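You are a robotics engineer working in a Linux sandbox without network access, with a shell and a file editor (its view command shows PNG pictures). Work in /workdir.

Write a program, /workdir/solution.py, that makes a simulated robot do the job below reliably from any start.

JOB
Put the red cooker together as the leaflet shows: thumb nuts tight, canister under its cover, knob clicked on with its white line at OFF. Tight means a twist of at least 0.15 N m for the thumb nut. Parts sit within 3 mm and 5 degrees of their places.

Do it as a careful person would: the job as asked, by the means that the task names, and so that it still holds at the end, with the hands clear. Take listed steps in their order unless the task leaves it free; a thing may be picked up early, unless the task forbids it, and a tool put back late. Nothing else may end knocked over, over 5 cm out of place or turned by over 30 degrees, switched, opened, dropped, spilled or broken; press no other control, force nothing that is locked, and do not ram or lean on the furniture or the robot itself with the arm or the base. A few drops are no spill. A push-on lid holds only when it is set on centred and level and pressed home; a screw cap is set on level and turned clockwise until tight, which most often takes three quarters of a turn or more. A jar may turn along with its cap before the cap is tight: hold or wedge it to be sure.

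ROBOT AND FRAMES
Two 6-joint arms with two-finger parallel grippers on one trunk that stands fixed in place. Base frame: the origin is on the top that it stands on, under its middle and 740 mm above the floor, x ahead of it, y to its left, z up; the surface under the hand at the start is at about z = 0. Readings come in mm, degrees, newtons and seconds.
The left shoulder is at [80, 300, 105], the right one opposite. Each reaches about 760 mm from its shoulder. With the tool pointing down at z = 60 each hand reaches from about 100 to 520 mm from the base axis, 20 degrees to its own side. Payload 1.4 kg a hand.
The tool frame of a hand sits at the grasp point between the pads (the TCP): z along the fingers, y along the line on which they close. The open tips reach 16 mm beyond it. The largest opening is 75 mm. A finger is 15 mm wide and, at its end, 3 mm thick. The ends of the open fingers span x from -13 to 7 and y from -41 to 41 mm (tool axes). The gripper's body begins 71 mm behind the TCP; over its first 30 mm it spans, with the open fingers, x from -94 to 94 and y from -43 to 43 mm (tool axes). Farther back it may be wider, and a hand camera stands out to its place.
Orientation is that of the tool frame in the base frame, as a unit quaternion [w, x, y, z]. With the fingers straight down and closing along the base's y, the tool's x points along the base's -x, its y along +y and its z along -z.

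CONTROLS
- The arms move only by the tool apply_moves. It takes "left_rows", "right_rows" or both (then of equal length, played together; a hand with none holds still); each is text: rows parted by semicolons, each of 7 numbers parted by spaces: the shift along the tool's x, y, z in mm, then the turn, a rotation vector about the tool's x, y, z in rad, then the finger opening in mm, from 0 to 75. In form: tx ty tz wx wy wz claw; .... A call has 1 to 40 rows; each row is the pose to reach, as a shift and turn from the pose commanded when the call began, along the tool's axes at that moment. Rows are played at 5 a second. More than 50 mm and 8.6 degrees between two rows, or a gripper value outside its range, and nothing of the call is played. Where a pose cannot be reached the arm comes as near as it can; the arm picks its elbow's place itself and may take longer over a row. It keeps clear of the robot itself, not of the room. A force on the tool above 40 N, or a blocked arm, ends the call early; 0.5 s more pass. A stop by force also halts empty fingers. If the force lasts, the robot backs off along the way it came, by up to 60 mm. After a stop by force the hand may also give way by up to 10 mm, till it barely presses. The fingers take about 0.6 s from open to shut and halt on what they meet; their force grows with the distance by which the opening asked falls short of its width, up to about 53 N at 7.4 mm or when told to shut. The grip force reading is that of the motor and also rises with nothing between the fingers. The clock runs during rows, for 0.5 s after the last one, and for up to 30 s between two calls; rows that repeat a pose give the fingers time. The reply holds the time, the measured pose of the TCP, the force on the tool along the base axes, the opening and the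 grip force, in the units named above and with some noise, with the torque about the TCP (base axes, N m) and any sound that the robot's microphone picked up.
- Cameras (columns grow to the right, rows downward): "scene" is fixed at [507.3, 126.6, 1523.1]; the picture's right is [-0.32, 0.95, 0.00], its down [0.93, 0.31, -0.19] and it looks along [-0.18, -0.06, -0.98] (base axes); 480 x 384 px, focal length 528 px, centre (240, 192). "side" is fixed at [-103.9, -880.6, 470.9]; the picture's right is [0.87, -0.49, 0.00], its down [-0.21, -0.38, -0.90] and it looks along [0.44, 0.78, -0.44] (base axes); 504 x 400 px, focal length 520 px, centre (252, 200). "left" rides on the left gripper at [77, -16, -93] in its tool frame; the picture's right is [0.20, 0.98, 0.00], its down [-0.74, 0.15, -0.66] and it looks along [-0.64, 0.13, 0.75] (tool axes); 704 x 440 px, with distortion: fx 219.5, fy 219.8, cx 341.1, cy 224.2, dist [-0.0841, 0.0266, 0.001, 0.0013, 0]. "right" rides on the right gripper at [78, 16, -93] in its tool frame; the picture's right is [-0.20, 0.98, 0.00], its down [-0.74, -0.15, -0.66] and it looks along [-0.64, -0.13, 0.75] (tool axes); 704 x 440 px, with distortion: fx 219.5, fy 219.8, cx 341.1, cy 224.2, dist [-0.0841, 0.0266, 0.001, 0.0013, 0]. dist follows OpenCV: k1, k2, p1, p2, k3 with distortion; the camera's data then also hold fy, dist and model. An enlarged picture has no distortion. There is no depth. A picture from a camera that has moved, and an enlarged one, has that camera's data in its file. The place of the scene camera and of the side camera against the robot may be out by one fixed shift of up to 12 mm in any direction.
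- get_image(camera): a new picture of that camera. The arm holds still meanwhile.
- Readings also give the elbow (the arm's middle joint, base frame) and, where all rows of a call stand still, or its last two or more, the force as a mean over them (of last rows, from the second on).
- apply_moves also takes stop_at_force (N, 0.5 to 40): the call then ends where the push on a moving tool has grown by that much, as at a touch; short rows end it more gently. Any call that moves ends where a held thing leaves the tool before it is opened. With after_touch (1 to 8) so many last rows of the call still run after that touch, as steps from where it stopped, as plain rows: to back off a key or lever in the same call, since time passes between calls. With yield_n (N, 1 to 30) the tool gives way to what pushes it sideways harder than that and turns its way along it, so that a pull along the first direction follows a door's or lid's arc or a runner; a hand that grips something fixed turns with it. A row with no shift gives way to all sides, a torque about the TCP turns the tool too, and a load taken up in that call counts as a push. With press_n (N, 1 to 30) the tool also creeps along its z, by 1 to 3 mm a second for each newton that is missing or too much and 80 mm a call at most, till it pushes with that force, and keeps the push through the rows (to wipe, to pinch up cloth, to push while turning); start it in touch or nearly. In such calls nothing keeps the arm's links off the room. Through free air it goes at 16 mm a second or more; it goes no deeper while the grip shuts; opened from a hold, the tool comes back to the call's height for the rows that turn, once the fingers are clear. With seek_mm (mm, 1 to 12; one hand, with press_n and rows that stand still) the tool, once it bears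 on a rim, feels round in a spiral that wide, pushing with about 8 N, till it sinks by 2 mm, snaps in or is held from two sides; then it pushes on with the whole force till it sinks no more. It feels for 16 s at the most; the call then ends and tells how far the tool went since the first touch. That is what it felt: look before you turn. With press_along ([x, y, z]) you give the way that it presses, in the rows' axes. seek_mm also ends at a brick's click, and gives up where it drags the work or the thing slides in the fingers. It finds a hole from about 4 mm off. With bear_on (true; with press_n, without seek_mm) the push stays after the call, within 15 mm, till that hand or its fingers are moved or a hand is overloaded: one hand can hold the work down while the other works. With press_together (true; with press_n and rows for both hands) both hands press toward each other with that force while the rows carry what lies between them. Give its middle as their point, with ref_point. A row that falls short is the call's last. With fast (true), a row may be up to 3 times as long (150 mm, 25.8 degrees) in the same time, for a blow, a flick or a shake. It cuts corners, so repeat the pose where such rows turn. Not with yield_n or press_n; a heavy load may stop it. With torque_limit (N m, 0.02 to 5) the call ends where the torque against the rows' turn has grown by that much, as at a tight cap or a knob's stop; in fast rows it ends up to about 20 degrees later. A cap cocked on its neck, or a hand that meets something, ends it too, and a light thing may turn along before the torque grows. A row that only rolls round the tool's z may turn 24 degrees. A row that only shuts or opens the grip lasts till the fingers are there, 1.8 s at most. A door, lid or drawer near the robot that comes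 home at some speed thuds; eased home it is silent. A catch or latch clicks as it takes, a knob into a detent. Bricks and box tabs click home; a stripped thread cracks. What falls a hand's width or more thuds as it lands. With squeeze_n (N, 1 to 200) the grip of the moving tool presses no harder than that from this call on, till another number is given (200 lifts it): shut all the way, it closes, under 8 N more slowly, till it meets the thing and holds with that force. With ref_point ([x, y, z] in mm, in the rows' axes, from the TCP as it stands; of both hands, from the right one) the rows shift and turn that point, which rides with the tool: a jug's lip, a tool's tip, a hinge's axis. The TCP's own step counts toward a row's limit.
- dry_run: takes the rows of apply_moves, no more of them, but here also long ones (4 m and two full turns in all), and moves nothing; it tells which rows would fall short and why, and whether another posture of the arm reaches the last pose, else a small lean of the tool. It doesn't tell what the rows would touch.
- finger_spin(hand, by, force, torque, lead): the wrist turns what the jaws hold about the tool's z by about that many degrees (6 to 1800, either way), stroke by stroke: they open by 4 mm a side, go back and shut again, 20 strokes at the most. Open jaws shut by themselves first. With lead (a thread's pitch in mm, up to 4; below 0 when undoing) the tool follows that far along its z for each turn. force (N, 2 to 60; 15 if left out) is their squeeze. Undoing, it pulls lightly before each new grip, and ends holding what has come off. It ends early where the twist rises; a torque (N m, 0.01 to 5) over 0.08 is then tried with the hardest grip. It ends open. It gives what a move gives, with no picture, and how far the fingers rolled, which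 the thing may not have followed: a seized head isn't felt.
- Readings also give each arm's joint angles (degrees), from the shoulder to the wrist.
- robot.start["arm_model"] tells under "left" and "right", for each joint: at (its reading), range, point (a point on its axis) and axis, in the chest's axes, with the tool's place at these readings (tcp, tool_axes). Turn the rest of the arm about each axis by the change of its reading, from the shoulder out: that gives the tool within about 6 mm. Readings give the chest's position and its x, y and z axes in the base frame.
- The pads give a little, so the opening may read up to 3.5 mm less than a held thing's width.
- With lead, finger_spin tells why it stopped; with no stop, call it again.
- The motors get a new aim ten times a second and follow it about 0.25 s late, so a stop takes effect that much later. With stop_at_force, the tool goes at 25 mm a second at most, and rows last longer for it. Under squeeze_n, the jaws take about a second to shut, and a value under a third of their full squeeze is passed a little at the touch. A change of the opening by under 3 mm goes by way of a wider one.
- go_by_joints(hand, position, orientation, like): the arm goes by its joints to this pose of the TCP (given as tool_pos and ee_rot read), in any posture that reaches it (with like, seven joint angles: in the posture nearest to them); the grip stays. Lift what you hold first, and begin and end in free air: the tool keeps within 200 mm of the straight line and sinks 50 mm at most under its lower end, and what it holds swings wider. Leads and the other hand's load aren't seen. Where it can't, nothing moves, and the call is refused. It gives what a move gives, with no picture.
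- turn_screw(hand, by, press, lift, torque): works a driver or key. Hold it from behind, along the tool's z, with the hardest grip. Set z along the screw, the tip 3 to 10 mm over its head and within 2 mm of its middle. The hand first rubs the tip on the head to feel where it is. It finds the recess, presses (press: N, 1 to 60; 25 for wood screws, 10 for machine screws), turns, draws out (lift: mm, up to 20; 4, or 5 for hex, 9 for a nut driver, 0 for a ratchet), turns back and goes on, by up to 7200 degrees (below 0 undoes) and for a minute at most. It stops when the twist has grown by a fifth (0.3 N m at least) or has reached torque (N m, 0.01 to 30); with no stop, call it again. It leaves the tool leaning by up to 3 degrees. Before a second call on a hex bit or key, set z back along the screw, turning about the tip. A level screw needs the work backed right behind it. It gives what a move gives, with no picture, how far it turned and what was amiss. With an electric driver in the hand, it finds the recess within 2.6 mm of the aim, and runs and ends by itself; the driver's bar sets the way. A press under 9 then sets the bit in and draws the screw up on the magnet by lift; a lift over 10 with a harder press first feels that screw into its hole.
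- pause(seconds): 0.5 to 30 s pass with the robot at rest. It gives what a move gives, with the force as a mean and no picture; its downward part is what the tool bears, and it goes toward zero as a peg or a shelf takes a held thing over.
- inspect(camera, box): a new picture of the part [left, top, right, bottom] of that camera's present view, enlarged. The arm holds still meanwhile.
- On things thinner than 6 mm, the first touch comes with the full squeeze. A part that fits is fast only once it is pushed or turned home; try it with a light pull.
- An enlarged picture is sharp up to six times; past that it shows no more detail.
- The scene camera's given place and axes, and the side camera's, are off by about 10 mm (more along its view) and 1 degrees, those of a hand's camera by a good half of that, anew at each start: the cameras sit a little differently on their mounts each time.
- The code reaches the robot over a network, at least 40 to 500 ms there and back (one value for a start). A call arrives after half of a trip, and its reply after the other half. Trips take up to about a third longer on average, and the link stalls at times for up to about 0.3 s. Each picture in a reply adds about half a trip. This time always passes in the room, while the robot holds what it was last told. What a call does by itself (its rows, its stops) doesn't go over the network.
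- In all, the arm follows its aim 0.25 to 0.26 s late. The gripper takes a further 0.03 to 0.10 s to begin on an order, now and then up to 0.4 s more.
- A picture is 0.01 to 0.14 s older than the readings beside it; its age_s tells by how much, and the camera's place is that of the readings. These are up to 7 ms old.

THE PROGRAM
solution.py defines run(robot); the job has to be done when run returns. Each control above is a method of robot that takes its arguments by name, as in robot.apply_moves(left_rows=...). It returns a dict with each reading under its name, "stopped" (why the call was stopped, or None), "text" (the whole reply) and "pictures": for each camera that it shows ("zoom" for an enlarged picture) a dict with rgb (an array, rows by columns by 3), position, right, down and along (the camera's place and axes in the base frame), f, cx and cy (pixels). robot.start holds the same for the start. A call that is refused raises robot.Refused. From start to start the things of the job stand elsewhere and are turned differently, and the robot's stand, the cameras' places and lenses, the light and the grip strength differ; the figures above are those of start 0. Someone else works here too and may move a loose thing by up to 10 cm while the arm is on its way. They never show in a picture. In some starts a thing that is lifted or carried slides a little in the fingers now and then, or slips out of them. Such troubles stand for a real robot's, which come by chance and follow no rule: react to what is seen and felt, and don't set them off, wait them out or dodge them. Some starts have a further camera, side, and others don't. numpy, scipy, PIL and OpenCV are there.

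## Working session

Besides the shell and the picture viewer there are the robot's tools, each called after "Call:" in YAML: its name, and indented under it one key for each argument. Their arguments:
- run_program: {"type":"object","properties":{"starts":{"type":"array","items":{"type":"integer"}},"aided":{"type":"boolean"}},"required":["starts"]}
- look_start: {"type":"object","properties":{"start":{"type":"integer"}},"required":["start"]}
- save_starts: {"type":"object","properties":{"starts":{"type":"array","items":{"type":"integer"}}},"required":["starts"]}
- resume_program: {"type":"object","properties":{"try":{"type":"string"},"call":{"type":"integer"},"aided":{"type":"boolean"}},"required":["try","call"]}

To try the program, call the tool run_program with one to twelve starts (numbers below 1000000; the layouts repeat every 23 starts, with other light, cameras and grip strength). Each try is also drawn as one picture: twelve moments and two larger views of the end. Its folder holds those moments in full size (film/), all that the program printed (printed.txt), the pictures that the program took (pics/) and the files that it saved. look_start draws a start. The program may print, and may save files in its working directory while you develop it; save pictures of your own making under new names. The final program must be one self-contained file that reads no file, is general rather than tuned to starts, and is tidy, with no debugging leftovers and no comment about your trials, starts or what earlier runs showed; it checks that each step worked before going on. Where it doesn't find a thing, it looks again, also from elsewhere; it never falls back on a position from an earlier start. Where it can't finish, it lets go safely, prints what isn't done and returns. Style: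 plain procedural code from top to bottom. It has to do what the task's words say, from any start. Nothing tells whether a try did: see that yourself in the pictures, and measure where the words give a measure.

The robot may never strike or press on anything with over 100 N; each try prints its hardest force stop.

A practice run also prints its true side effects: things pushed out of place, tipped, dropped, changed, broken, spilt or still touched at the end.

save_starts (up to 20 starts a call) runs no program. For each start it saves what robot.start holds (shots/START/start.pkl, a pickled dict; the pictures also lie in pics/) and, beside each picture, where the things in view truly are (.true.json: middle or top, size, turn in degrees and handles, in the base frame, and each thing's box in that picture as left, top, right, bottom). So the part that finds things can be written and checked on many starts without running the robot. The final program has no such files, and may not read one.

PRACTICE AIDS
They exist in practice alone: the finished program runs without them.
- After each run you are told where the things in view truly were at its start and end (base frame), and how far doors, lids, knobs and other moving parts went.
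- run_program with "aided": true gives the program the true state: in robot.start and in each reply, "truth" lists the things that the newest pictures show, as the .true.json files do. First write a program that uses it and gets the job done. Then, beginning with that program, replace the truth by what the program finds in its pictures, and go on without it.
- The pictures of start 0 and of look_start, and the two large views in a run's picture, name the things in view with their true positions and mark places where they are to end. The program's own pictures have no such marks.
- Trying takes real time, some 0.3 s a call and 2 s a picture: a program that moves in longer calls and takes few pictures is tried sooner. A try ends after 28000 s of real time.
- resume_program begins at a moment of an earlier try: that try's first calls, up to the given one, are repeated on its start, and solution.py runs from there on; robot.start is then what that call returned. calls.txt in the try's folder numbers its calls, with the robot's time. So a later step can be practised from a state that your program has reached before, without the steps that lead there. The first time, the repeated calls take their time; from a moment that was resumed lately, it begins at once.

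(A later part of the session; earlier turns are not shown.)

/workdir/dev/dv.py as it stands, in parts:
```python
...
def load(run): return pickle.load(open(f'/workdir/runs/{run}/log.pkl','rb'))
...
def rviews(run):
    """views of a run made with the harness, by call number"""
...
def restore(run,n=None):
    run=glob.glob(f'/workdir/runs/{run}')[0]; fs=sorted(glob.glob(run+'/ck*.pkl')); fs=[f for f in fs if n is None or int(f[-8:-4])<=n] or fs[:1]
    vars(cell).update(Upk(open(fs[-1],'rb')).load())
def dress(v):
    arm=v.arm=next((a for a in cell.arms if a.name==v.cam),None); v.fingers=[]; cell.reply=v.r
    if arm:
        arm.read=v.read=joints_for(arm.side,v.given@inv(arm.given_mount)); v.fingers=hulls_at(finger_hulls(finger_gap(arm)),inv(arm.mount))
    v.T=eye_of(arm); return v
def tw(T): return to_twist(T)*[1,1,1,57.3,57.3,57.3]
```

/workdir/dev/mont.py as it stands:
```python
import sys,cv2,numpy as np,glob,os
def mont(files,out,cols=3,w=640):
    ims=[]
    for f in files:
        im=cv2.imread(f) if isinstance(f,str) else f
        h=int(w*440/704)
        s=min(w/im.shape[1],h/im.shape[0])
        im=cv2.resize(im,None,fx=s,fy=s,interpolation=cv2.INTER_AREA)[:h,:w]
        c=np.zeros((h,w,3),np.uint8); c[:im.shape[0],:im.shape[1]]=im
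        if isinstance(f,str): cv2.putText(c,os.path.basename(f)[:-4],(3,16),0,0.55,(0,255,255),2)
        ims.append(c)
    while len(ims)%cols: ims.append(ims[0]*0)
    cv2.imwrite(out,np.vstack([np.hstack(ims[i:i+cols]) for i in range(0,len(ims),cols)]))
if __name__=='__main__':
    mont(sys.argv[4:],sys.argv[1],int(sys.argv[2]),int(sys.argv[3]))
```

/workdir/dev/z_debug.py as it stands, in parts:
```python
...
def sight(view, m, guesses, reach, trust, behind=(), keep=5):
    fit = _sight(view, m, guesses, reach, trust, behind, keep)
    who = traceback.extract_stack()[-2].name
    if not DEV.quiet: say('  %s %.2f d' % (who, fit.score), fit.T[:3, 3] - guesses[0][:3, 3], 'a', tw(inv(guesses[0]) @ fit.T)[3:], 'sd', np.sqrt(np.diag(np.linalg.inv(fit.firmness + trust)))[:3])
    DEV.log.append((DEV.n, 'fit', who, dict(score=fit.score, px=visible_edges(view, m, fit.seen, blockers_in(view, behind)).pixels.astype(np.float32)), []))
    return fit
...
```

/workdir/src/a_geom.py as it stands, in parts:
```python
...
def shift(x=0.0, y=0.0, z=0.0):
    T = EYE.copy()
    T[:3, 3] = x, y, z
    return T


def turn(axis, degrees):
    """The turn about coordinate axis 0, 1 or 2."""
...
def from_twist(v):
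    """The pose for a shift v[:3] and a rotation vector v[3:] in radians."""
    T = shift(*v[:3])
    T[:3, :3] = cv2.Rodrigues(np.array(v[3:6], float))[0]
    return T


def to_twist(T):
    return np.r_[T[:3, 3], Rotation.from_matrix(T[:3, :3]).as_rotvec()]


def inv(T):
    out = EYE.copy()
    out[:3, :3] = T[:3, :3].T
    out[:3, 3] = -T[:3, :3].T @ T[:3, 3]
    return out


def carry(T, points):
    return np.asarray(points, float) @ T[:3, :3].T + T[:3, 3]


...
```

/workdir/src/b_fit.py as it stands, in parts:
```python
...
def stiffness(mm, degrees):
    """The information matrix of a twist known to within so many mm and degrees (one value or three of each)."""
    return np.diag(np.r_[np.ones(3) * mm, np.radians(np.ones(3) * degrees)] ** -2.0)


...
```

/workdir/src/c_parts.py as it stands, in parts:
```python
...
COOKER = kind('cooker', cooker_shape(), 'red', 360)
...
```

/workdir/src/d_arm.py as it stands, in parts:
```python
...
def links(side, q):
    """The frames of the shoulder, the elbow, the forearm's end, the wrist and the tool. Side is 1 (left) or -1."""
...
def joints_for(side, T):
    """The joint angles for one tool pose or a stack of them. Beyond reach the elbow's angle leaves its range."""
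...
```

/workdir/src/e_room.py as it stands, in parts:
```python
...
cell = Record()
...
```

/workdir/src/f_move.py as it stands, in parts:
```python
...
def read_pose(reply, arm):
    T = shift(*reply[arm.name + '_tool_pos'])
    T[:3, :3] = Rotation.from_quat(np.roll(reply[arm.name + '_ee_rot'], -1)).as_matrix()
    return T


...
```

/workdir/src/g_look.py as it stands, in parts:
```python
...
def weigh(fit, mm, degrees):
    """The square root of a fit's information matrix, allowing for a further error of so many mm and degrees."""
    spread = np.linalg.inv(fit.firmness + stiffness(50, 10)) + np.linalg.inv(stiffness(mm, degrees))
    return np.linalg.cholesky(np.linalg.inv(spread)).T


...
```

```bash
cd /workdir; for s in 3 1; do echo == $s; sed -n '1,/PLAN drip/p' runs/018_start$s/printed.txt | cut -c1-190; done; grep adjust runs/018_start0/printed.txt runs/018_start6/printed.txt | cut -c1-220
```

```text
== 3
[30]   get_ready 0.67 d [-28.53 -18.78  -8.92] a [ 0.34  4.26 -0.91] sd [0.33 0.46 0.97]
[30] adjust [277.8   15.11] 3.1 [0. 0. 0. 0. 0. 0.] [0. 0. 0. 0. 0. 0.] [  0.47  -2.23 -25.39  -3.8   -1.16   0.2 ]
[33]   find_fingers 0.74 d [ 6.36 20.27 -3.18] a [ 0.01  0.32 -0.07] sd [0.18 0.13 0.37]
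[35]   find_fingers 0.71 d [  5.75 -10.73 -17.9 ] a [-0.02  0.31 -0.04] sd [0.19 0.13 0.39]
[56]   calibrate 0.20 d [-29.52  12.87  -4.84] a [5.2  1.52 5.38] sd [0.43 0.55 0.53]
[56]   calibrate 0.32 d [-26.17   7.51  -3.13] a [3.08 4.36 4.58] sd [0.34 0.21 0.33]
[56]   calibrate 0.24 d [ -4.38 -18.52   7.63] a [-4.93  0.2  -0.4 ] sd [0.76 1.22 0.89]
[56]   calibrate 0.20 d [23.6  25.53  4.18] a [ 4.71 -6.16  4.  ] sd [0.33 0.23 0.62]
[56]   calibrate 0.29 d [-20.43   7.34   6.71] a [1.05 6.48 4.33] sd [0.28 0.32 0.33]
[56]   calibrate 0.28 d [-1.1   8.02 -5.39] a [-1.53 -0.86  2.57] sd [0.77 0.59 0.64]
[56]   calibrate 0.29 d [23.93 14.53  8.12] a [ 1.45 -3.08  3.43] sd [0.32 0.23 0.4 ]
[56] adjust [314.33   5.27] 5.4 [-0. -0.  0. -0.  0. -0.] [-4.18  3.98 -5.6   1.91  1.37 -3.42] [ -7.69  20.78 -31.44  -4.23  -1.74  -1.95]
[56]   calibrate 0.17 d [10.18  0.26  8.66] a [ 0.47 -0.26  0.28] sd [0.49 0.52 0.5 ]
[56]   calibrate 0.21 d [10.29 -1.11  0.92] a [-0.29 -0.53  0.05] sd [0.48 0.25 0.43]
[56]   calibrate 0.22 d [ 4.75 -1.56 -1.79] a [-0.16 -0.74 -0.19] sd [0.67 0.84 0.81]
[56]   calibrate 0.19 d [ 1.12 10.23 -1.46] a [ 1.06 -0.4   0.27] sd [0.38 0.2  0.65]
[56]   calibrate 0.20 d [-0.5  -0.71  1.77] a [-0.12 -0.35 -0.95] sd [0.54 0.49 0.56]
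[56]   calibrate 0.26 d [ 0.75 -6.49  1.83] a [-0.25  0.11  0.49] sd [0.87 0.52 0.67]
[56]   calibrate 0.31 d [-3.14  1.26 -1.18] a [0.26 0.56 0.1 ] sd [0.36 0.22 0.37]
[56] adjust [315.12  -2.26] 6.3 [-0. -0. -0. -0.  0. -0.] [-5.33  2.75 -3.91  1.11  0.55 -5.02] [-10.41  19.75 -31.17  -4.22  -1.96  -2.78]
[59]   find_fingers 0.77 d [ 2.06 -8.3   4.68] a [ 0.01  0.13 -0.03] sd [0.14 0.15 0.28]
[61]   find_fingers 0.73 d [ 0.57 -9.68  0.51] a [ 0.02  0.17 -0.01] sd [0.14 0.14 0.28]
[82]   calibrate 0.21 d [31.61 18.47 -6.04] a [-1.62 -3.3  -0.48] sd [0.31 0.39 0.38]
[82]   calibrate 0.32 d [14.57 13.79 13.15] a [ -0.18 -11.57  -0.56] sd [0.42 0.23 0.33]
[82]   calibrate 0.29 d [  8.63 -14.11  29.96] a [ -5.32   2.66 -10.35] sd [0.55 0.18 0.36]
[82]   calibrate 0.28 d [ 19.     8.92 -16.72] a [-4.12  6.14 -3.27] sd [0.9  0.87 0.98]
[82]   calibrate 0.22 d [ 4.41 -2.81 -4.34] a [ 2.98 -1.1  -2.02] sd [0.26 0.71 0.39]
[82]   calibrate 0.28 d [-15.22  19.13  17.81] a [-6.6  -0.33 -3.15] sd [0.77 0.42 0.63]
[82]   calibrate 0.28 d [20.17 15.57  1.43] a [-5.45 -1.27 -1.69] sd [0.76 0.49 0.6 ]
[82] adjust [327.83  -3.72] 1.3 [ 3.54  8.59 -8.81  3.84  1.97 -0.33] [-6.94  2.52 -3.32  0.64  1.56 -1.73] [-26.79  29.06 -33.23  -4.21  -1.44   2.03]
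[82]   calibrate 0.20 d [4.2  7.11 3.37] a [0.19 0.45 0.83] sd [0.5  0.41 0.35]
[82]   calibrate 0.25 d [1.38 9.06 2.15] a [ 0.26  0.53 -1.13] sd [0.32 0.21 0.3 ]
[82]   calibrate 0.24 d [3.81 0.97 4.78] a [ 0.05 -1.   -0.19] sd [0.47 0.26 0.33]
[82]   calibrate 0.22 d [-3.88 -1.39 -4.2 ] a [-1.71  1.8   0.14] sd [0.64 0.67 0.74]
[82]   calibrate 0.15 d [-10.22   1.84  -7.08] a [ 0.42 -0.2  -1.09] sd [0.27 0.75 0.49]
[82]   calibrate 0.22 d [ 6.48 -8.19  3.39] a [ 0.07 -0.15 -1.27] sd [0.48 0.43 0.49]
[82]   calibrate 0.29 d [-2.52  7.44  1.76] a [-0.03  1.06 -0.78] sd [0.7  0.42 0.5 ]
[82] adjust [326.58  -5.83] 2.7 [ 4.81  8.28 -7.56  2.61  2.77  2.69] [-7.04  2.73 -3.69  0.79  1.05 -3.23] [-23.97  27.83 -32.95  -4.22  -1.65   0.62]
[82] PLAN drip pan left cost 1.0 from [428. 418.   8.] tilt 0 to [326.58  -5.83  60.  ] seated True lean 0 w 2 t=301 cpu=41
== 1
[30]   get_ready 0.32 d [-20.12  26.27 -17.08] a [2.05 4.34 0.97] sd [0.46 1.08 2.28]
[30] adjust [318.91 200.44] -89.3 [0. 0. 0. 0. 0. 0.] [0. 0. 0. 0. 0. 0.] [ -0.39  -5.86 -54.3   -3.5    2.26  -0.67]
[33]   find_fingers 0.77 d [11.83 18.55 -3.37] a [-0.01  0.17 -0.02] sd [0.17 0.14 0.37]
[35]   find_fingers 0.65 d [ 15.09  11.46 -11.99] a [0.04 0.1  0.07] sd [0.18 0.14 0.38]
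[56]   calibrate 0.25 d [-12.1   13.17  33.03] a [-5.58  1.66  3.14] sd [0.28 0.55 0.24]
[56]   calibrate 0.27 d [ 36.45 -33.76  15.25] a [ 0.67 -3.6  -1.24] sd [0.15 0.49 0.49]
[56]   calibrate 0.22 d [63.35 16.1  17.86] a [-1.57 -0.78 -2.72] sd [0.29 0.33 0.38]
[56]   calibrate 0.25 d [15.27 -7.09 17.93] a [ 3.35 -3.73 -4.04] sd [0.56 0.55 0.43]
[56]   calibrate 0.37 d [49.13 22.47 11.64] a [-1.48 -3.12 -2.29] sd [0.51 0.39 0.29]
[56]   calibrate 0.38 d [42.2  16.44  1.7 ] a [-0.6  -4.94 -3.54] sd [0.84 0.52 0.4 ]
[56]   calibrate 0.33 d [23.24 19.08 -2.56] a [ 1.97 -5.09 -7.25] sd [0.82 0.52 0.36]
[56] adjust [335.33 272.37] -89.4 [-0.  0.  0. -0.  0.  0.] [  5.91  -3.27  11.49 -12.09  -0.44   4.17] [ -3.6  -10.23 -32.34  -1.86   0.48   0.11]
[56]   calibrate 0.33 d [ -1.32   1.08 -13.61] a [-0.45 -1.22 -0.21] sd [0.64 0.59 0.36]
[56]   calibrate 0.31 d [ 3.25 -1.74  3.55] a [-0.44  0.96 -0.57] sd [0.23 0.49 0.34]
[56]   calibrate 0.23 d [0.27 6.3  8.33] a [ 0.52  1.12 -0.42] sd [0.26 0.32 0.33]
[56]   calibrate 0.32 d [0.86 1.52 8.35] a [-0.46 -0.55  0.2 ] sd [0.83 0.51 0.41]
[56]   calibrate 0.38 d [1.59 0.92 0.69] a [-0.76  0.45  0.34] sd [0.46 0.37 0.27]
[56]   calibrate 0.39 d [ 2.98  5.44 -2.95] a [-0.63 -0.02 -0.32] sd [0.98 0.55 0.44]
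[56]   calibrate 0.37 d [ 3.35  1.03 -0.81] a [-1.86  0.07 -0.49] sd [0.92 0.53 0.35]
[56] adjust [343.9  277.89] -89.2 [ 0. -0. -0.  0. -0.  0.] [  5.44  -2.18  10.77 -12.8   -0.49   3.17] [ -1.29 -13.93 -27.86  -1.65   0.4   -0.04]
[59]   find_fingers 0.79 d [27.15 -4.34 -6.18] a [ 0.08  0.16 -0.06] sd [0.2  0.14 0.42]
[61]   find_fingers 0.71 d [  4.77  22.1  -16.86] a [ 0.09  0.17 -0.08] sd [0.2  0.14 0.39]
[82]   calibrate 0.38 d [21.53 -7.74  0.18] a [ 8.3  -5.01  3.1 ] sd [0.17 0.29 0.27]
[82]   calibrate 0.61 d [ 45.33 -18.06  -6.4 ] a [ 0.37 -4.34  3.06] sd [0.17 0.15 0.21]
[82]   calibrate 0.33 d [19.53 -3.6  -2.53] a [ 4.08 -5.04  3.13] sd [0.15 0.37 0.22]
[82]   calibrate 0.67 d [49.29 -6.39  2.5 ] a [ 0.41 -3.08  3.75] sd [0.11 0.13 0.22]
[82]   calibrate 0.47 d [30.81 15.96 18.61] a [ 0.16 -3.68  3.69] sd [0.23 0.56 0.55]
[82]   calibrate 0.42 d [ 35.75  -8.31 -10.56] a [ 0.97 -4.64  3.41] sd [0.26 0.33 0.36]
[82]   calibrate 0.50 d [44.53  3.46  6.09] a [ 2.45 -2.02  4.28] sd [0.15 0.19 0.28]
[82] adjust [362.35 269.97] -91.0 [ 4.68 -4.85  6.17 -0.03  2.23 -1.76] [  3.63  -2.05  10.75 -12.97  -0.53   3.13] [  0.76 -17.17 -22.68  -1.37   0.83   1.6 ]
[82]   calibrate 0.60 d [  5.72   2.8  -11.14] a [-0.07 -0.05  0.64] sd [0.14 0.28 0.2 ]
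[82]   calibrate 0.61 d [ 2.46  0.26 -0.99] a [-0.19 -0.51  0.01] sd [0.17 0.15 0.21]
[82]   calibrate 0.51 d [ 3.24  9.15 -7.7 ] a [-0.17 -0.63  0.99] sd [0.16 0.38 0.18]
[82]   calibrate 0.67 d [ 0.77 -1.56  0.97] a [-0.54  0.36  0.04] sd [0.11 0.13 0.22]
[82]   calibrate 0.66 d [ 8.59  1.6  -7.9 ] a [-0.05 -0.65 -0.52] sd [0.29 0.55 0.52]
[82]   calibrate 0.60 d [-0.41  8.5  -4.95] a [-0.58  0.14  0.06] sd [0.18 0.26 0.32]
[82]   calibrate 0.66 d [ 8.38  2.62 -2.14] a [ 0.74 -0.81  0.09] sd [0.15 0.18 0.26]
[82] adjust [381.92 260.71] -93.0 [ 6.01 -1.22  1.96  0.6   2.67 -2.54] [  1.72  -1.94  10.73 -13.1   -0.52   3.2 ] [  3.83 -19.66 -17.18  -1.04   1.26   3.58]
[82] PLAN drip pan left cost 1.0 from [494. 626.   8.] tilt 0 to [381.92 260.71  60.  ] seated True lean 5 w 2 t=282 cpu=46
runs/018_start0/printed.txt:[30] adjust [392.38  85.29] -92.8 [0. 0. 0. 0. 0. 0.] [0. 0. 0. 0. 0. 0.] [ 0.01 -0.41 -4.55 -0.26 -1.14  0.2 ]
runs/018_start0/printed.txt:[56] adjust [395.14  83.82] -92.6 [-0. -0.  0. -0. -0.  0.] [-0.43  0.53 -0.2  -0.74  0.63  4.61] [-1.14  0.9  -4.87 -0.29 -1.21 -0.01]
runs/018_start0/printed.txt:[56] adjust [395.12  83.81] -92.6 [-0. -0.  0. -0.  0. -0.] [-0.41  0.55 -0.24 -0.71  0.67  4.61] [-1.16  0.89 -4.87 -0.29 -1.21 -0.  ]
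runs/018_start0/printed.txt:[82] adjust [397.27  83.04] -92.9 [ 0.24  0.74 -0.63 -1.48  0.82 -2.02] [-0.62  0.66 -0.36 -0.72  0.68  4.77] [-2.58  2.03 -5.14 -0.31 -1.17  0.35]
runs/018_start0/printed.txt:[82] adjust [394.16  84.93] -92.4 [ 0.13  0.37 -0.25 -1.24  0.61 -1.64] [-0.24  0.57 -0.27 -0.71  0.67  4.66] [-0.11  0.53 -4.79 -0.29 -1.21 -0.12]
runs/018_start6/printed.txt:[30] adjust [353.42 103.41] -87.1 [0. 0. 0. 0. 0. 0.] [0. 0. 0. 0. 0. 0.] [-0.28  0.96 14.51 -0.31  0.84 -0.17]
runs/018_start6/printed.txt:[56] adjust [371.15  88.11] -85.6 [ 0. -0.  0.  0.  0. -0.] [ 0.57  0.48 -0.82 -2.56  0.48 -3.56] [-15.69   2.75  14.41  -0.37   0.3   -1.49]
runs/018_start6/printed.txt:[56] adjust [370.06  87.99] -85.8 [-0. -0.  0.  0. -0. -0.] [ 0.85  0.42 -0.7  -2.53  0.72 -3.19] [-15.39   2.24  14.54  -0.36   0.33  -1.35]
runs/018_start6/printed.txt:[82] adjust [362.08  95.64] -84.8 [-3.33 -0.06  0.94  2.02 -3.18 -0.12] [ 2.14  0.51 -0.75 -2.62  0.75 -2.93] [-6.37  0.99 14.65 -0.3   0.3  -2.34]
runs/018_start6/printed.txt:[82] adjust [362.27  95.41] -84.8 [-3.28  0.19  0.64  2.17 -3.14 -0.05] [ 2.1   0.5  -0.74 -2.62  0.75 -2.95] [-6.59  0.99 14.66 -0.3   0.3  -2.33]
```

```bash
cd /workdir/dev; python3 ov.py 3 1800 '018_start3:30,38,41,44,50,70' '018_start1:30,38,50'
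```

```text
(no output)
```

View /workdir/tmp/a.png

```text
read_image /workdir/tmp/a.png failed: ret.returncode=1, ret.stderr=b'convert: the picture is 5400x3375 pixels; each side may be at most 4096\n'
```

```bash
cd /workdir/dev; cat mont.py; python3 ov.py 3 640 '018_start3:30,38,41,44,50,70' '018_start1:30,38,50'
```

```text
import sys,cv2,numpy as np,glob,os
def mont(files,out,cols=3,w=640):
    ims=[]
    for f in files:
        im=cv2.imread(f) if isinstance(f,str) else f
        h=int(w*440/704)
        s=min(w/im.shape[1],h/im.shape[0])
        im=cv2.resize(im,None,fx=s,fy=s,interpolation=cv2.INTER_AREA)[:h,:w]
        c=np.zeros((h,w,3),np.uint8); c[:im.shape[0],:im.shape[1]]=im
        if isinstance(f,str): cv2.putText(c,os.path.basename(f)[:-4],(3,16),0,0.55,(0,255,255),2)
        ims.append(c)
    while len(ims)%cols: ims.append(ims[0]*0)
    cv2.imwrite(out,np.vstack([np.hstack(ims[i:i+cols]) for i in range(0,len(ims),cols)]))
if __name__=='__main__':
    mont(sys.argv[4:],sys.argv[1],int(sys.argv[2]),int(sys.argv[3]))
```

View /workdir/tmp/a.png

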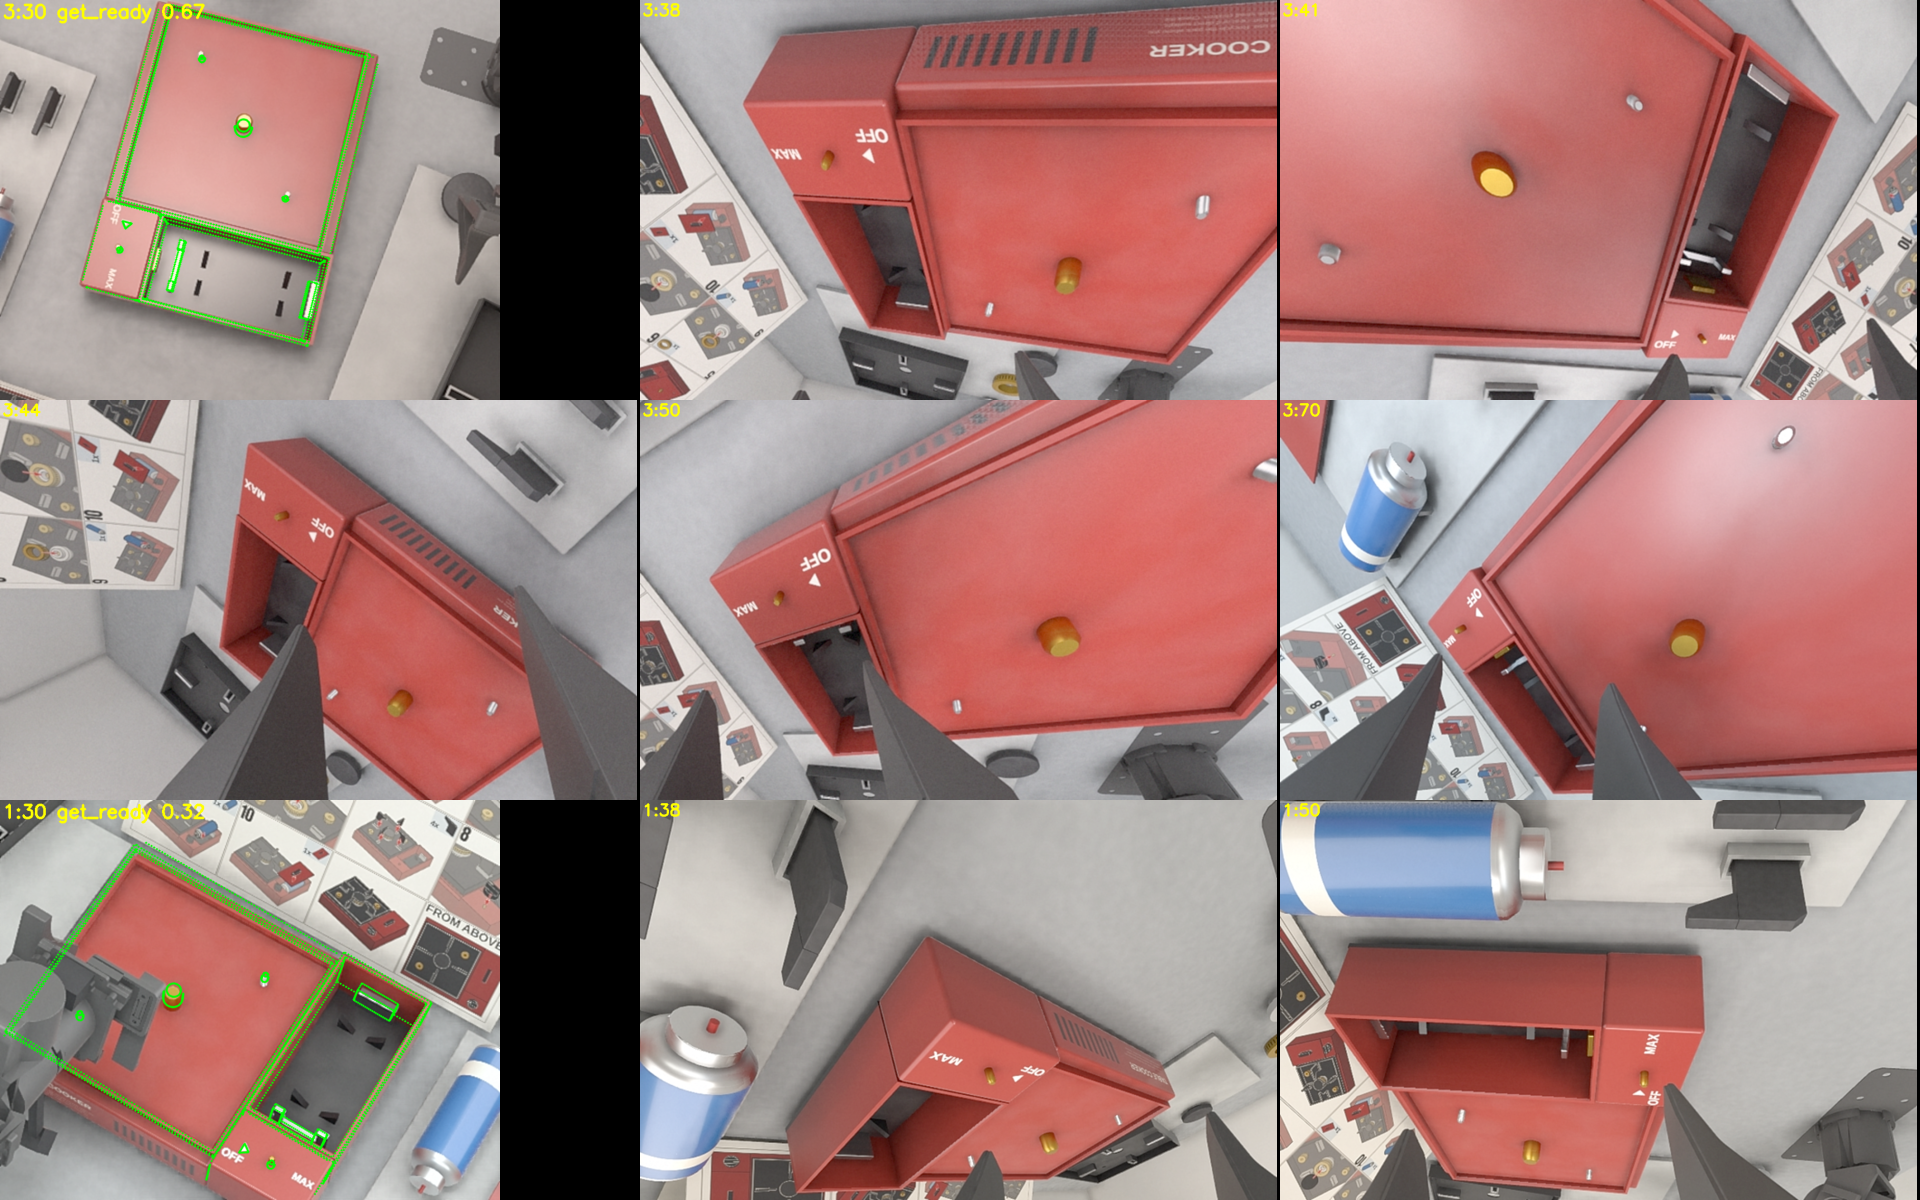

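```bash
cd /workdir/dev; cat > m1.py <<'E'
from dv import *
import time
def tpose(t):
    x,y,z=t['centre']; return shift(x,y)@turn(2,t['yaw'])@shift(-46.3)
out={}
for run in sys.argv[1:]:
    L,V=rviews(run); restore(run,90)
    r=L[0][3]; TC=tpose([t for t in r['truth'] if t['name']=='red cooker'][0])
    for arm in cell.arms: print(run,arm.name,joints_for(arm.side,read_pose(r,arm)),r[arm.name+'_joint angles'] if arm.name+'_joint angles' in r else [k for k in r if 'joint' in k])
    pauses=[e[0] for e in L if e[1]=='pause']
    centre = shift(*COOKER.middle)
    swings = [turn(2, a) @ turn(0, b) @ turn(1, c) @ shift(z=h) for a in (0, -5, 5) for h in (0, -14, 14) for b, c in ((0, 0), (4, 0), (-4, 0), (0, 4), (0, -4))]
    S=[]
    for a in cell.arms: a.offsets=np.zeros(6); a.mount=a.seen_mount
    for n in pauses:
        if n+1 not in V: continue
        v=dress(V[n+1]); t=time.time()
        f=sight(v,COOKER.shape,[TC@centre@D@inv(centre) for D in swings],45,stiffness(30,6))
        f=sight(v,COOKER.shape,[f.T],4,stiffness(10,2))
        print(n+1,v.cam,'%.2f'%f.score,tw(inv(TC)@f.T),v.read,'%.1fs'%(time.time()-t))
        S.append((v.cam,v.read,f.seen,f.firmness,f.score,v.arm.seen_mount)); v.slopes={}
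    pickle.dump((TC,S),open(f'/workdir/tmp/cal_{run}.pkl','wb'))
E
python3 m1.py 018_start6 018_start0 > ../tmp/o1 & python3 m1.py 018_start1 018_start3; wait; cat ../tmp/o1
```

```text
018_start1 left [ 0.3  24.67 74.58 80.41 89.54  0.65] [0.3, 24.6, 0.0, 74.7, 80.3, 89.5, 0.7]
018_start1 right [ 0.27 24.91 72.81 81.93 89.54  0.62] [0.2, 24.9, 0.0, 72.9, 81.9, 89.5, 0.7]
38 right 0.68 [ 17.5    2.72 -19.98  -1.96  -2.1    0.14] [59.77  0.34 93.88 50.91 77.27  5.94] 2.0s
41 right 0.62 [ 20.4   -1.33 -11.26  -3.14  -1.88  -0.2 ] [58.05 37.49 39.24 82.13 76.31 31.42] 3.0s
44 right 0.62 [ 16.34  -0.59 -11.1   -2.45  -1.14   0.48] [ 58.05  22.96  64.02  62.06  94.44 -89.99] 1.8s
47 right 0.66 [ 19.96   3.7  -21.65  -1.72  -2.19   0.22] [ 58.46   0.01  78.44  72.18 106.21   7.22] 3.1s
50 right 0.66 [ 13.75  -6.19 -13.63  -3.04  -1.43   0.21] [ 39.39  16.69  66.99  76.69  74.73 -56.82] 2.2s
53 right 0.64 [ 15.47  -5.83 -25.81  -2.67  -1.84   0.35] [ 45.24 -19.95  96.06  74.37  86.91 -68.04] 1.9s
56 right 0.65 [ 18.29  -0.49 -27.55  -2.37  -2.28   0.21] [ 46.95 -23.77 103.39  66.34  96.43  15.78] 2.4s
64 left 0.65 [11.42 -6.77 -1.26 -0.67 -4.23  3.98] [ 16.86 -21.49 103.43  73.16  83.35   2.8 ] 1.9s
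67 left 0.61 [24.47 -5.77 -6.4   0.4  -4.34  3.83] [ 27.98   9.89  69.29  75.56 105.83  95.75] 2.1s
70 left 0.62 [ 5.89 -9.25 -3.52  1.02 -4.36  4.66] [ 36.46 -18.53 111.07  77.11 106.92  17.31] 3.2s
73 left 0.67 [12.8  -1.81  2.5   0.43 -3.08  4.52] [ 5.21 10.15 78.91 73.94 78.58 72.75] 2.6s
76 left 0.67 [ 3.17  4.93  4.25  1.02 -3.31  4.34] [  7.68 -18.16 110.84  71.26 100.08 -44.59] 2.1s
79 left 0.60 [ 14.07 -14.06  -9.44  -0.43  -4.34   4.55] [30.79 -0.83 90.   75.77 90.62 82.82] 3.0s
82 left 0.74 [ 3.03  4.6   3.36  1.62 -3.05  5.08] [  1.    -0.21  92.49  78.84  84.15 -51.67] 2.8s
018_start3 left [ 0.26 24.7  75.59 79.25 89.66  0.61] [0.3, 24.6, 0.0, 75.7, 79.2, 89.6, 0.7]
018_start3 right [ 0.27 24.95 72.72 81.87 89.66  0.62] [0.3, 24.9, 0.0, 72.8, 81.8, 89.6, 0.7]
38 right 0.59 [-20.83  -5.27   0.61   1.49   4.06   3.95] [ 38.59 -13.87  95.11  68.5   72.98 -58.8 ] 2.3s
41 right 0.73 [-18.16 -17.58  -0.16  -0.69   4.94   3.54] [ 56.8    9.55  70.05  74.63 105.51  95.34] 1.6s
44 right 0.61 [-24.75 -14.54 -10.72  -0.78   5.94   3.03] [ 57.02 -24.51 112.46  74.38 102.9  -80.98] 2.0s
47 right 0.70 [-16.32  -0.83  12.25   2.95   3.94   2.95] [30.78  1.17 94.31 68.14 71.29 93.17] 1.6s
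50 right 0.63 [-16.49 -14.59   7.97   0.6    4.84   2.99] [ 44.47  24.    64.18  80.32  92.84 -37.37] 2.2s
53 right 0.65 [-29.79 -12.54  -7.47  -0.31   5.08   3.56] [ 51.79 -17.97  92.82  80.69  98.55  18.91] 2.2s
56 right 0.73 [-11.44 -12.45   9.3    1.07   4.95   3.01] [47.57 27.92 58.19 76.84 87.41 99.02] 2.7s
64 left 0.61 [  5.16 -15.4    9.27  -3.24  -2.61  -0.43] [ 30.71 -23.43 108.32  64.24  70.51 -36.53] 2.7s
67 left 0.70 [ -3.87 -18.47   0.95  -3.31  -0.42   0.15] [ 57.9   21.49  64.6   78.04 106.43  -2.6 ] 2.6s
70 left 0.64 [ -2.42 -18.49   6.93  -3.73  -1.4   -0.06] [ 52.07  -9.99 109.94  46.19  92.99  91.83] 2.3s
73 left 0.70 [ -2.03 -17.98   9.14  -3.2   -1.25   0.12] [ 49.7  -24.62 112.49  74.15 102.32 -80.9 ] 2.4s
76 left 0.60 [  7.39 -11.98  -0.04  -2.58  -2.91  -0.12] [ 22.65  16.27  67.72  76.36  75.11 -57.97] 1.6s
79 left 0.64 [ -1.15 -21.35  -0.08  -3.94  -1.14  -0.11] [49.68 17.75 68.36 78.16 84.59 80.52] 1.9s
82 left 0.64 [  1.5  -19.22   8.62  -2.51  -1.81   0.08] [ 44.27 -17.64  92.73  80.69  98.77  20.06] 1.7s
018_start6 left [ 0.29 24.67 75.14 79.84 89.54  0.75] [0.3, 24.6, 0.0, 75.3, 79.7, 89.6, 0.7]
018_start6 right [ 0.24 24.92 72.76 81.86 89.55  0.7 ] [0.2, 24.9, 0.0, 72.8, 81.8, 89.5, 0.7]
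38 right 0.65 [ 16.29  -4.25 -10.66  -2.73  -0.52  -2.13] [ 58.01   3.98  81.67  66.63 102.19  32.89] 1.8s
41 right 0.56 [ 3.86 -6.53  2.28 -4.08  0.29 -2.4 ] [ 26.77  30.5   58.    75.71  72.34 -44.26] 1.7s
44 right 0.67 [  8.73  -6.79 -12.08  -4.37   0.33  -1.63] [ 32.89 -16.8  113.98  48.8   75.85 -53.11] 1.9s
47 right 0.67 [ 14.89  -7.04 -12.48  -4.01  -0.76  -2.35] [36.15 -6.04 94.14 78.4  77.63 42.08] 1.9s
50 right 0.62 [ 23.72  -1.72 -17.72  -3.26  -0.97  -2.22] [ 53.1  -17.4   99.85  77.38  92.14 -56.8 ] 2.4s
53 right 0.65 [14.81 -2.   -5.08 -3.06 -0.5  -2.75] [ 43.2   23.69  64.83  79.96  93.26 -38.39] 2.8s
56 right 0.71 [ 12.86 -13.16  -3.49  -3.91  -1.    -2.12] [47.03 37.46 39.48 82.64 76.21 31.2 ] 1.9s
64 left 0.70 [ 5.25 14.27  9.86  4.58  0.22  0.25] [38.54 -3.9  95.73 63.13 92.   28.7 ] 3.0s
67 left 0.65 [-2.68 16.87 14.44  3.97  0.01  0.6 ] [ 32.06 -23.09 107.88  63.54  70.9  -35.4 ] 2.2s
70 left 0.71 [ 7.39 15.94 11.42  4.14 -0.42 -0.55] [ 42.97   0.09  89.4   74.68 104.8  -87.06] 2.5s
73 left 0.74 [10.99 15.3  12.77  4.18 -0.27  0.37] [ 50.54   9.59  69.92  75.27 105.72  95.8 ] 3.0s
76 left 0.70 [-5.36 13.9  13.85  3.42  1.66 -0.13] [ 27.75 -21.15 101.1   81.42  75.5   72.47] 2.6s
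79 left 0.75 [10.68 15.54 11.14  4.24 -0.59 -0.06] [48.34 16.66 59.82 80.81 84.41 62.75] 3.1s
82 left 0.74 [ 2.37 19.48  8.62  3.99  0.05 -0.1 ] [ 32.22  -2.74  84.45  77.53  83.87 -86.34] 2.0s
018_start0 left [ 0.25 24.69 73.19 81.66 89.43  0.71] [0.3, 24.8, 0.0, 73.1, 81.7, 89.4, 0.7]
018_start0 right [ 0.29 24.9  72.76 81.88 89.54 -0.17] [0.3, 24.9, 0.0, 72.8, 81.9, 89.5, -0.3]
38 right 0.62 [ 1.58 -1.31  0.74  0.68 -1.49  4.04] [ 53.59   3.75  82.16  66.38 102.23  32.72] 1.8s
41 right 0.53 [ 4.42 -9.53  0.24  0.95  0.67  4.43] [ 22.36  29.83  59.15  74.89  72.26 -44.24] 1.7s
44 right 0.61 [-1.1  -8.89 -5.55  1.14 -1.63  4.37] [ 28.48 -16.85 114.08  48.59  75.61 -52.77] 1.8s
47 right 0.63 [ -5.39 -11.81   1.82   0.71   0.01   4.55] [31.62 -0.01 87.47 76.16 79.12 31.66] 2.3s
50 right 0.56 [ -3.63 -14.     0.56  -0.88   0.12   4.97] [ 41.79  11.26  77.25  81.15  89.19 -67.74] 2.3s
53 right 0.55 [-9.6  -6.53  3.27  0.25 -0.35  4.45] [ 58.94 -11.32 110.47  55.91  92.83 -29.63] 1.7s
56 right 0.70 [-0.84  4.71  3.29  1.21  0.31  4.08] [42.77 37.03 40.15 81.69 76.4  31.56] 1.8s
64 left 0.60 [-2.31 -3.8  -6.42 -2.3  -1.33  0.53] [ 42.59 -10.41  97.02  60.74  94.74  27.97] 1.8s
67 left 0.68 [-2.7  -4.6   0.41 -1.64 -0.11  1.31] [37.15 27.34 62.28 69.53 84.38 79.1 ] 2.6s
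70 left 0.59 [-0.98 -6.48 -8.68 -3.09 -1.45  0.45] [ 31.15 -23.37 108.18  64.11  70.7  -35.36] 3.2s
73 left 0.67 [-6.07 -2.27 -0.37 -0.86  0.11  1.05] [ 49.34  14.28  78.65  75.88 103.73  67.87] 2.6s
76 left 0.68 [-2.91 -4.11 -2.89 -1.82 -0.57  1.16] [19.7  -8.56 99.95 74.51 71.1  52.43] 2.8s
79 left 0.71 [-3.94 -4.17 -2.78 -2.06 -0.68  0.74] [ 31.52  -4.72  90.63  74.51  84.12 -57.62] 2.7s
82 left 0.71 [-3.06 -5.07 -2.61 -1.83 -0.2   1.04] [36.96 -0.31 98.14 59.58 83.51 76.54] 2.9s
```

```bash
cd /workdir/dev; cat > m2.py <<'E'
from dv import *
for f in sorted(glob.glob('/workdir/tmp/cal_*.pkl')):
    TC,S=pickle.load(open(f,'rb'))
    for name,side in (('left',1),('right',-1)):
        s=[x for x in S if x[0]==name]
        for mode in (0,1):
            def res(x):
                o=x[:6]; B=shift(*x[6:9]*mode); out=[o/4,x[6:9]/20,x[9:12]/.5,x[12:15]/.004]
                for _,read,seen,firm,sc,mount in s:
                    eye=B@links(side,read+o)[-1]@from_twist(x[9:15])@mount
                    out.append(weigh(Record(firmness=firm),.6,.2)@to_twist(inv(eye@seen)@TC))
                return np.concatenate(out)
            r=least_squares(res,np.zeros(15)); x=r.x
            home=np.array([0,24.8,73,81.8,90,0]); e=links(side,home+x[:6])[-1][:3,3]-links(side,home)[-1][:3,3]
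            sd=np.sqrt(np.diag(np.linalg.inv(r.jac.T@r.jac)))
            print(f[-10:-4],name,mode,'cost %.1f'%(2*r.cost),x[:6],x[6:9],'-home err',-e,'mount',x[9:12],x[12:]*57.3, *(['sd',sd[:9]] if mode and side==1 else []))
E
python3 m2.py
```

```text
start0 left 0 cost 263.8 [ 0.83 -0.77  0.81 -1.3   0.75 -0.68] [ 0. -0.  0.] -home err [-2.12  2.25 -0.44] mount [-0.23 -0.61 -0.37] [-0.39  0.19  0.1 ]
start0 left 1 cost 74.3 [-0.67  0.66 -1.8  -0.28  0.74 -1.99] [-12.9   -4.87  -5.74] -home err [-8.12 -7.74 -2.75] mount [-0.69 -0.49 -0.16] [-0.26  0.33  0.09] sd [0.2  0.21 0.85 0.78 0.1  0.28 1.23 1.18 3.47]
start0 right 0 cost 190.0 [ 0.16  0.14  0.17 -0.35  0.48  4.6 ] [ 0.  0. -0.] -home err [-1.05 -3.05  1.66] mount [ 1.07 -0.03 -0.78] [0.45 0.13 0.02]
start0 right 1 cost 134.9 [ 0.06  0.65  0.08 -1.06  0.39  4.61] [-4.54 -3.66  1.7 ] -home err [-4.53 -2.78  4.74] mount [ 0.06 -0.03 -0.11] [0.47 0.3  0.02]
start1 left 0 cost 183.8 [ 1.35  0.96 -0.66  1.24  2.52 -3.99] [ 0. -0. -0.] -home err [ 2.07 -2.46  1.72] mount [-1.72 -0.04  0.91] [ 0.09 -0.16  0.02]
start1 left 1 cost 106.1 [ 1.41 -0.04 -1.51  3.16  2.5  -3.91] [ 8.2  -1.77 -7.97] -home err [ 7.44 -2.11 -8.39] mount [-0.79 -0.14  0.02] [ 0.1  -0.15  0.04] sd [0.22 0.22 0.69 0.6  0.1  0.31 0.94 1.31 2.6 ]
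start1 right 0 cost 453.7 [ 1.22  0.05 -0.49 -2.    0.5   0.92] [ 0.  0. -0.] -home err [-10.25  -6.68  -0.27] mount [ 1.77  2.1  -1.71] [ 0.01 -0.08 -0.34]
start1 right 1 cost 136.1 [-1.04  1.22  1.17 -5.43  0.12 -1.05] [-27.3   -0.88   9.5 ] -home err [-18.69   7.68  14.79] mount [ 0.36 -0.28 -0.78] [-0.24  0.13  0.04]
start3 left 0 cost 273.7 [-0.55  1.89 -1.71  3.13  1.13 -0.6 ] [-0. -0.  0.] -home err [ 5.93 -6.94  1.66] mount [-1.59  0.78  0.19] [ 0.07  0.04 -0.12]
start3 left 1 cost 60.5 [0.72 0.85 0.51 2.25 1.09 0.42] [11.59  1.6   4.51] -home err [10.98  1.26  4.45] mount [-0.46 -0.13 -0.5 ] [-0.07 -0.08  0.02] sd [0.17 0.18 0.5  0.45 0.1  0.27 0.96 0.86 2.09]
start3 right 0 cost 433.8 [ 3.18 -0.78  1.12 -2.86  5.11  4.19] [ 0.  0. -0.] -home err [-7.74 -7.57  1.21] mount [-1.13 -0.62 -1.43] [ 0.06 -0.4   0.11]
start3 right 1 cost 85.8 [ 0.68  0.19 -1.09 -2.07  4.99  2.18] [-18.29   7.55  -3.56] -home err [-13.     8.69  -2.21] mount [-1.15 -0.81 -0.47] [ 0.   -0.14  0.14]
start6 left 0 cost 180.3 [-1.98  1.11 -0.25  2.09 -3.13 -0.85] [-0. -0.  0.] -home err [ 7.25 -3.05  3.25] mount [-1.28  0.18  0.59] [ 0.21  0.26 -0.03]
start6 left 1 cost 101.1 [-1.52 -0.24 -0.21  3.47 -3.2  -0.42] [ 9.91 -2.64 -5.3 ] -home err [13.71  0.37 -5.23] mount [-0.98  0.14 -0.02] [ 0.25  0.24 -0.02] sd [0.17 0.23 0.61 0.54 0.09 0.27 1.17 1.07 2.4 ]
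start6 right 0 cost 317.6 [ 1.25 -0.16  0.08 -2.32  0.69 -1.9 ] [ 0. -0. -0.] -home err [-9.42 -4.14  0.84] mount [ 0.42  1.33 -1.84] [ 0.4  -0.28 -0.22]
start6 right 1 cost 57.3 [-0.32  0.45 -0.4  -2.86  0.68 -3.16] [-15.73   4.2    0.6 ] -home err [-13.79   6.38   2.83] mount [-0.98 -0.19 -0.91] [ 0.1  -0.04  0.02]
```

```bash
cd /workdir/dev; cat > m3.py <<'E'
from dv import *
D=[]
for f in sorted(glob.glob('/workdir/tmp/cal_*.pkl')):
    TC,S=pickle.load(open(f,'rb'))
    for name,side in (('left',1),('right',-1)): D.append((f[-10:-4],side,TC,[x for x in S if x[0]==name]))
def torq(side,q):
    sh,el,fa,wr,to=links(side,q); b=sh[:3,:3]@[0,1,0]; out=np.cross(b,[0,0,1])
    ms=[((sh[:3,3]+el[:3,3])/2,1.0),((el[:3,3]+fa[:3,3])/2,.9),(carry(wr,[20,0,50]),1.2)]
    return np.array([sum(m*(p-j[:3,3])@out for p,m in ms[k:]) for k,j in enumerate((sh,el,fa))])/100
home=np.array([0,24.8,73,81.8,90,0])
for mode in (0,1,2,3):
    def res(X,show=False):
        g=X[:9]; out=[g/3]
        for i,(n,side,TC,s) in enumerate(D):
            x=X[9+15*i:24+15*i]; o=x[:6]
            B=shift(*x[6:9]-links(side,home+o)[-1][:3,3]+links(side,home)[-1][:3,3]); out+=[o/3,x[6:9]/4,x[9:12]/.5,x[12:15]/.004]
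            if show: print(n,side,x[:9],x[9:12],x[12:]*57.3)
            prev=None
            for _,read,seen,firm,sc,mount in s:
                q=read+o
                if mode&1: q[1:4]+=g[:3]*(torq(side,read)-torq(side,home))
                if mode&2 and prev is not None: q+=g[3:9]*np.sign(read-prev)
                prev=read
                eye=B@links(side,q)[-1]@from_twist(x[9:15])@mount
                out.append(weigh(Record(firmness=firm),.6,.2)@to_twist(inv(eye@seen)@TC))
                if show and i in(1,3): print('    ',(eye@seen-TC)[:3,3],TC[:3,:3]@tw(inv(TC)@eye@seen)[3:])
        return np.concatenate(out)
    r=least_squares(res,np.zeros(9+15*len(D)),max_nfev=6); print(mode,2*r.cost,r.x[:9])
res(r.x,True)
E
time python3 m3.py
```

```text
0 778.1544216356667 [0. 0. 0. 0. 0. 0. 0. 0. 0.]
1 728.9790734296118 [ 0.06  0.16  0.16 -0.   -0.    0.    0.    0.    0.  ]
2 675.2146231972367 [ 0.    0.    0.   -0.13  0.01 -0.02 -0.05 -0.17 -0.05]
3 639.9657710094579 [ 0.06  0.12  0.16 -0.12 -0.03 -0.02 -0.03 -0.17 -0.04]
start0 1 [-0.57  0.46 -1.33 -0.56  0.78 -1.92 -4.14  1.83 -2.61] [-0.57 -0.4   0.08] [-0.23  0.38  0.08]
start0 -1 [ 0.1   0.38  0.35 -1.12  0.44  4.6   0.12 -0.05 -2.78] [-0.1  -0.08  0.06] [0.46 0.33 0.04]
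     [ 1.35 -0.71  1.49] [ 0.09  0.2  -0.26]
     [-0.5   0.2  -2.35] [0.35 0.04 0.  ]
     [-0.37 -0.37 -2.94] [-0.29  0.43  0.12]
     [-1.4   0.54  0.39] [0.23 0.48 0.16]
     [-0.19  0.56  0.82] [0.7  0.42 0.21]
     [-0.19 -0.07  2.93] [ 0.74  0.49 -0.08]
     [ 0.49 -0.11  0.03] [-0.02  0.3  -0.06]
start1 1 [ 1.35 -0.09 -0.81  2.59  2.5  -4.01  0.91  0.06  0.34] [-0.61 -0.01  0.24] [ 0.12 -0.07  0.03]
start1 -1 [-0.79  0.58  0.45 -4.15  0.28 -0.85 -6.84 -4.17 -4.04] [ 0.36 -0.19 -0.75] [-0.22  0.17  0.02]
     [0.76 1.26 0.77] [ 0.24 -0.04  0.01]
     [-1.78  0.43  0.64] [ 0.54  1.03 -0.12]
     [-0.25 -0.38  1.16] [0.69 0.52 0.1 ]
     [ 2.45  0.91 -0.8 ] [-0.03  0.02  0.07]
     [-0.59 -1.37 -1.62] [-0.1   0.22  0.14]
     [-0.53  0.66  0.27] [-0.14  0.15  0.04]
     [ 0.57 -1.64 -0.57] [-0.38  0.05  0.09]
start3 1 [ 0.99  0.71  0.13  2.83  1.23  0.74  2.23 -1.4   0.31] [-0.39 -0.17 -0.28] [-0.07 -0.09  0.02]
start3 -1 [ 0.37  0.08 -0.94 -2.1   4.86  1.89 -6.14 -0.75 -1.69] [-1.   -0.63 -0.57] [ 0.04 -0.17  0.11]
start6 1 [-1.49 -0.47  0.17  3.37 -3.19 -0.43 -3.4  -4.18  0.18] [-0.99  0.15  0.11] [ 0.26  0.22 -0.03]
start6 -1 [-0.05  0.09  0.35 -3.34  0.75 -2.91 -0.79 -1.03 -1.68] [-0.73 -0.3  -0.4 ] [0.11 0.03 0.03]
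real	0m59.900s
user	0m59.812s
sys	0m0.068s
```

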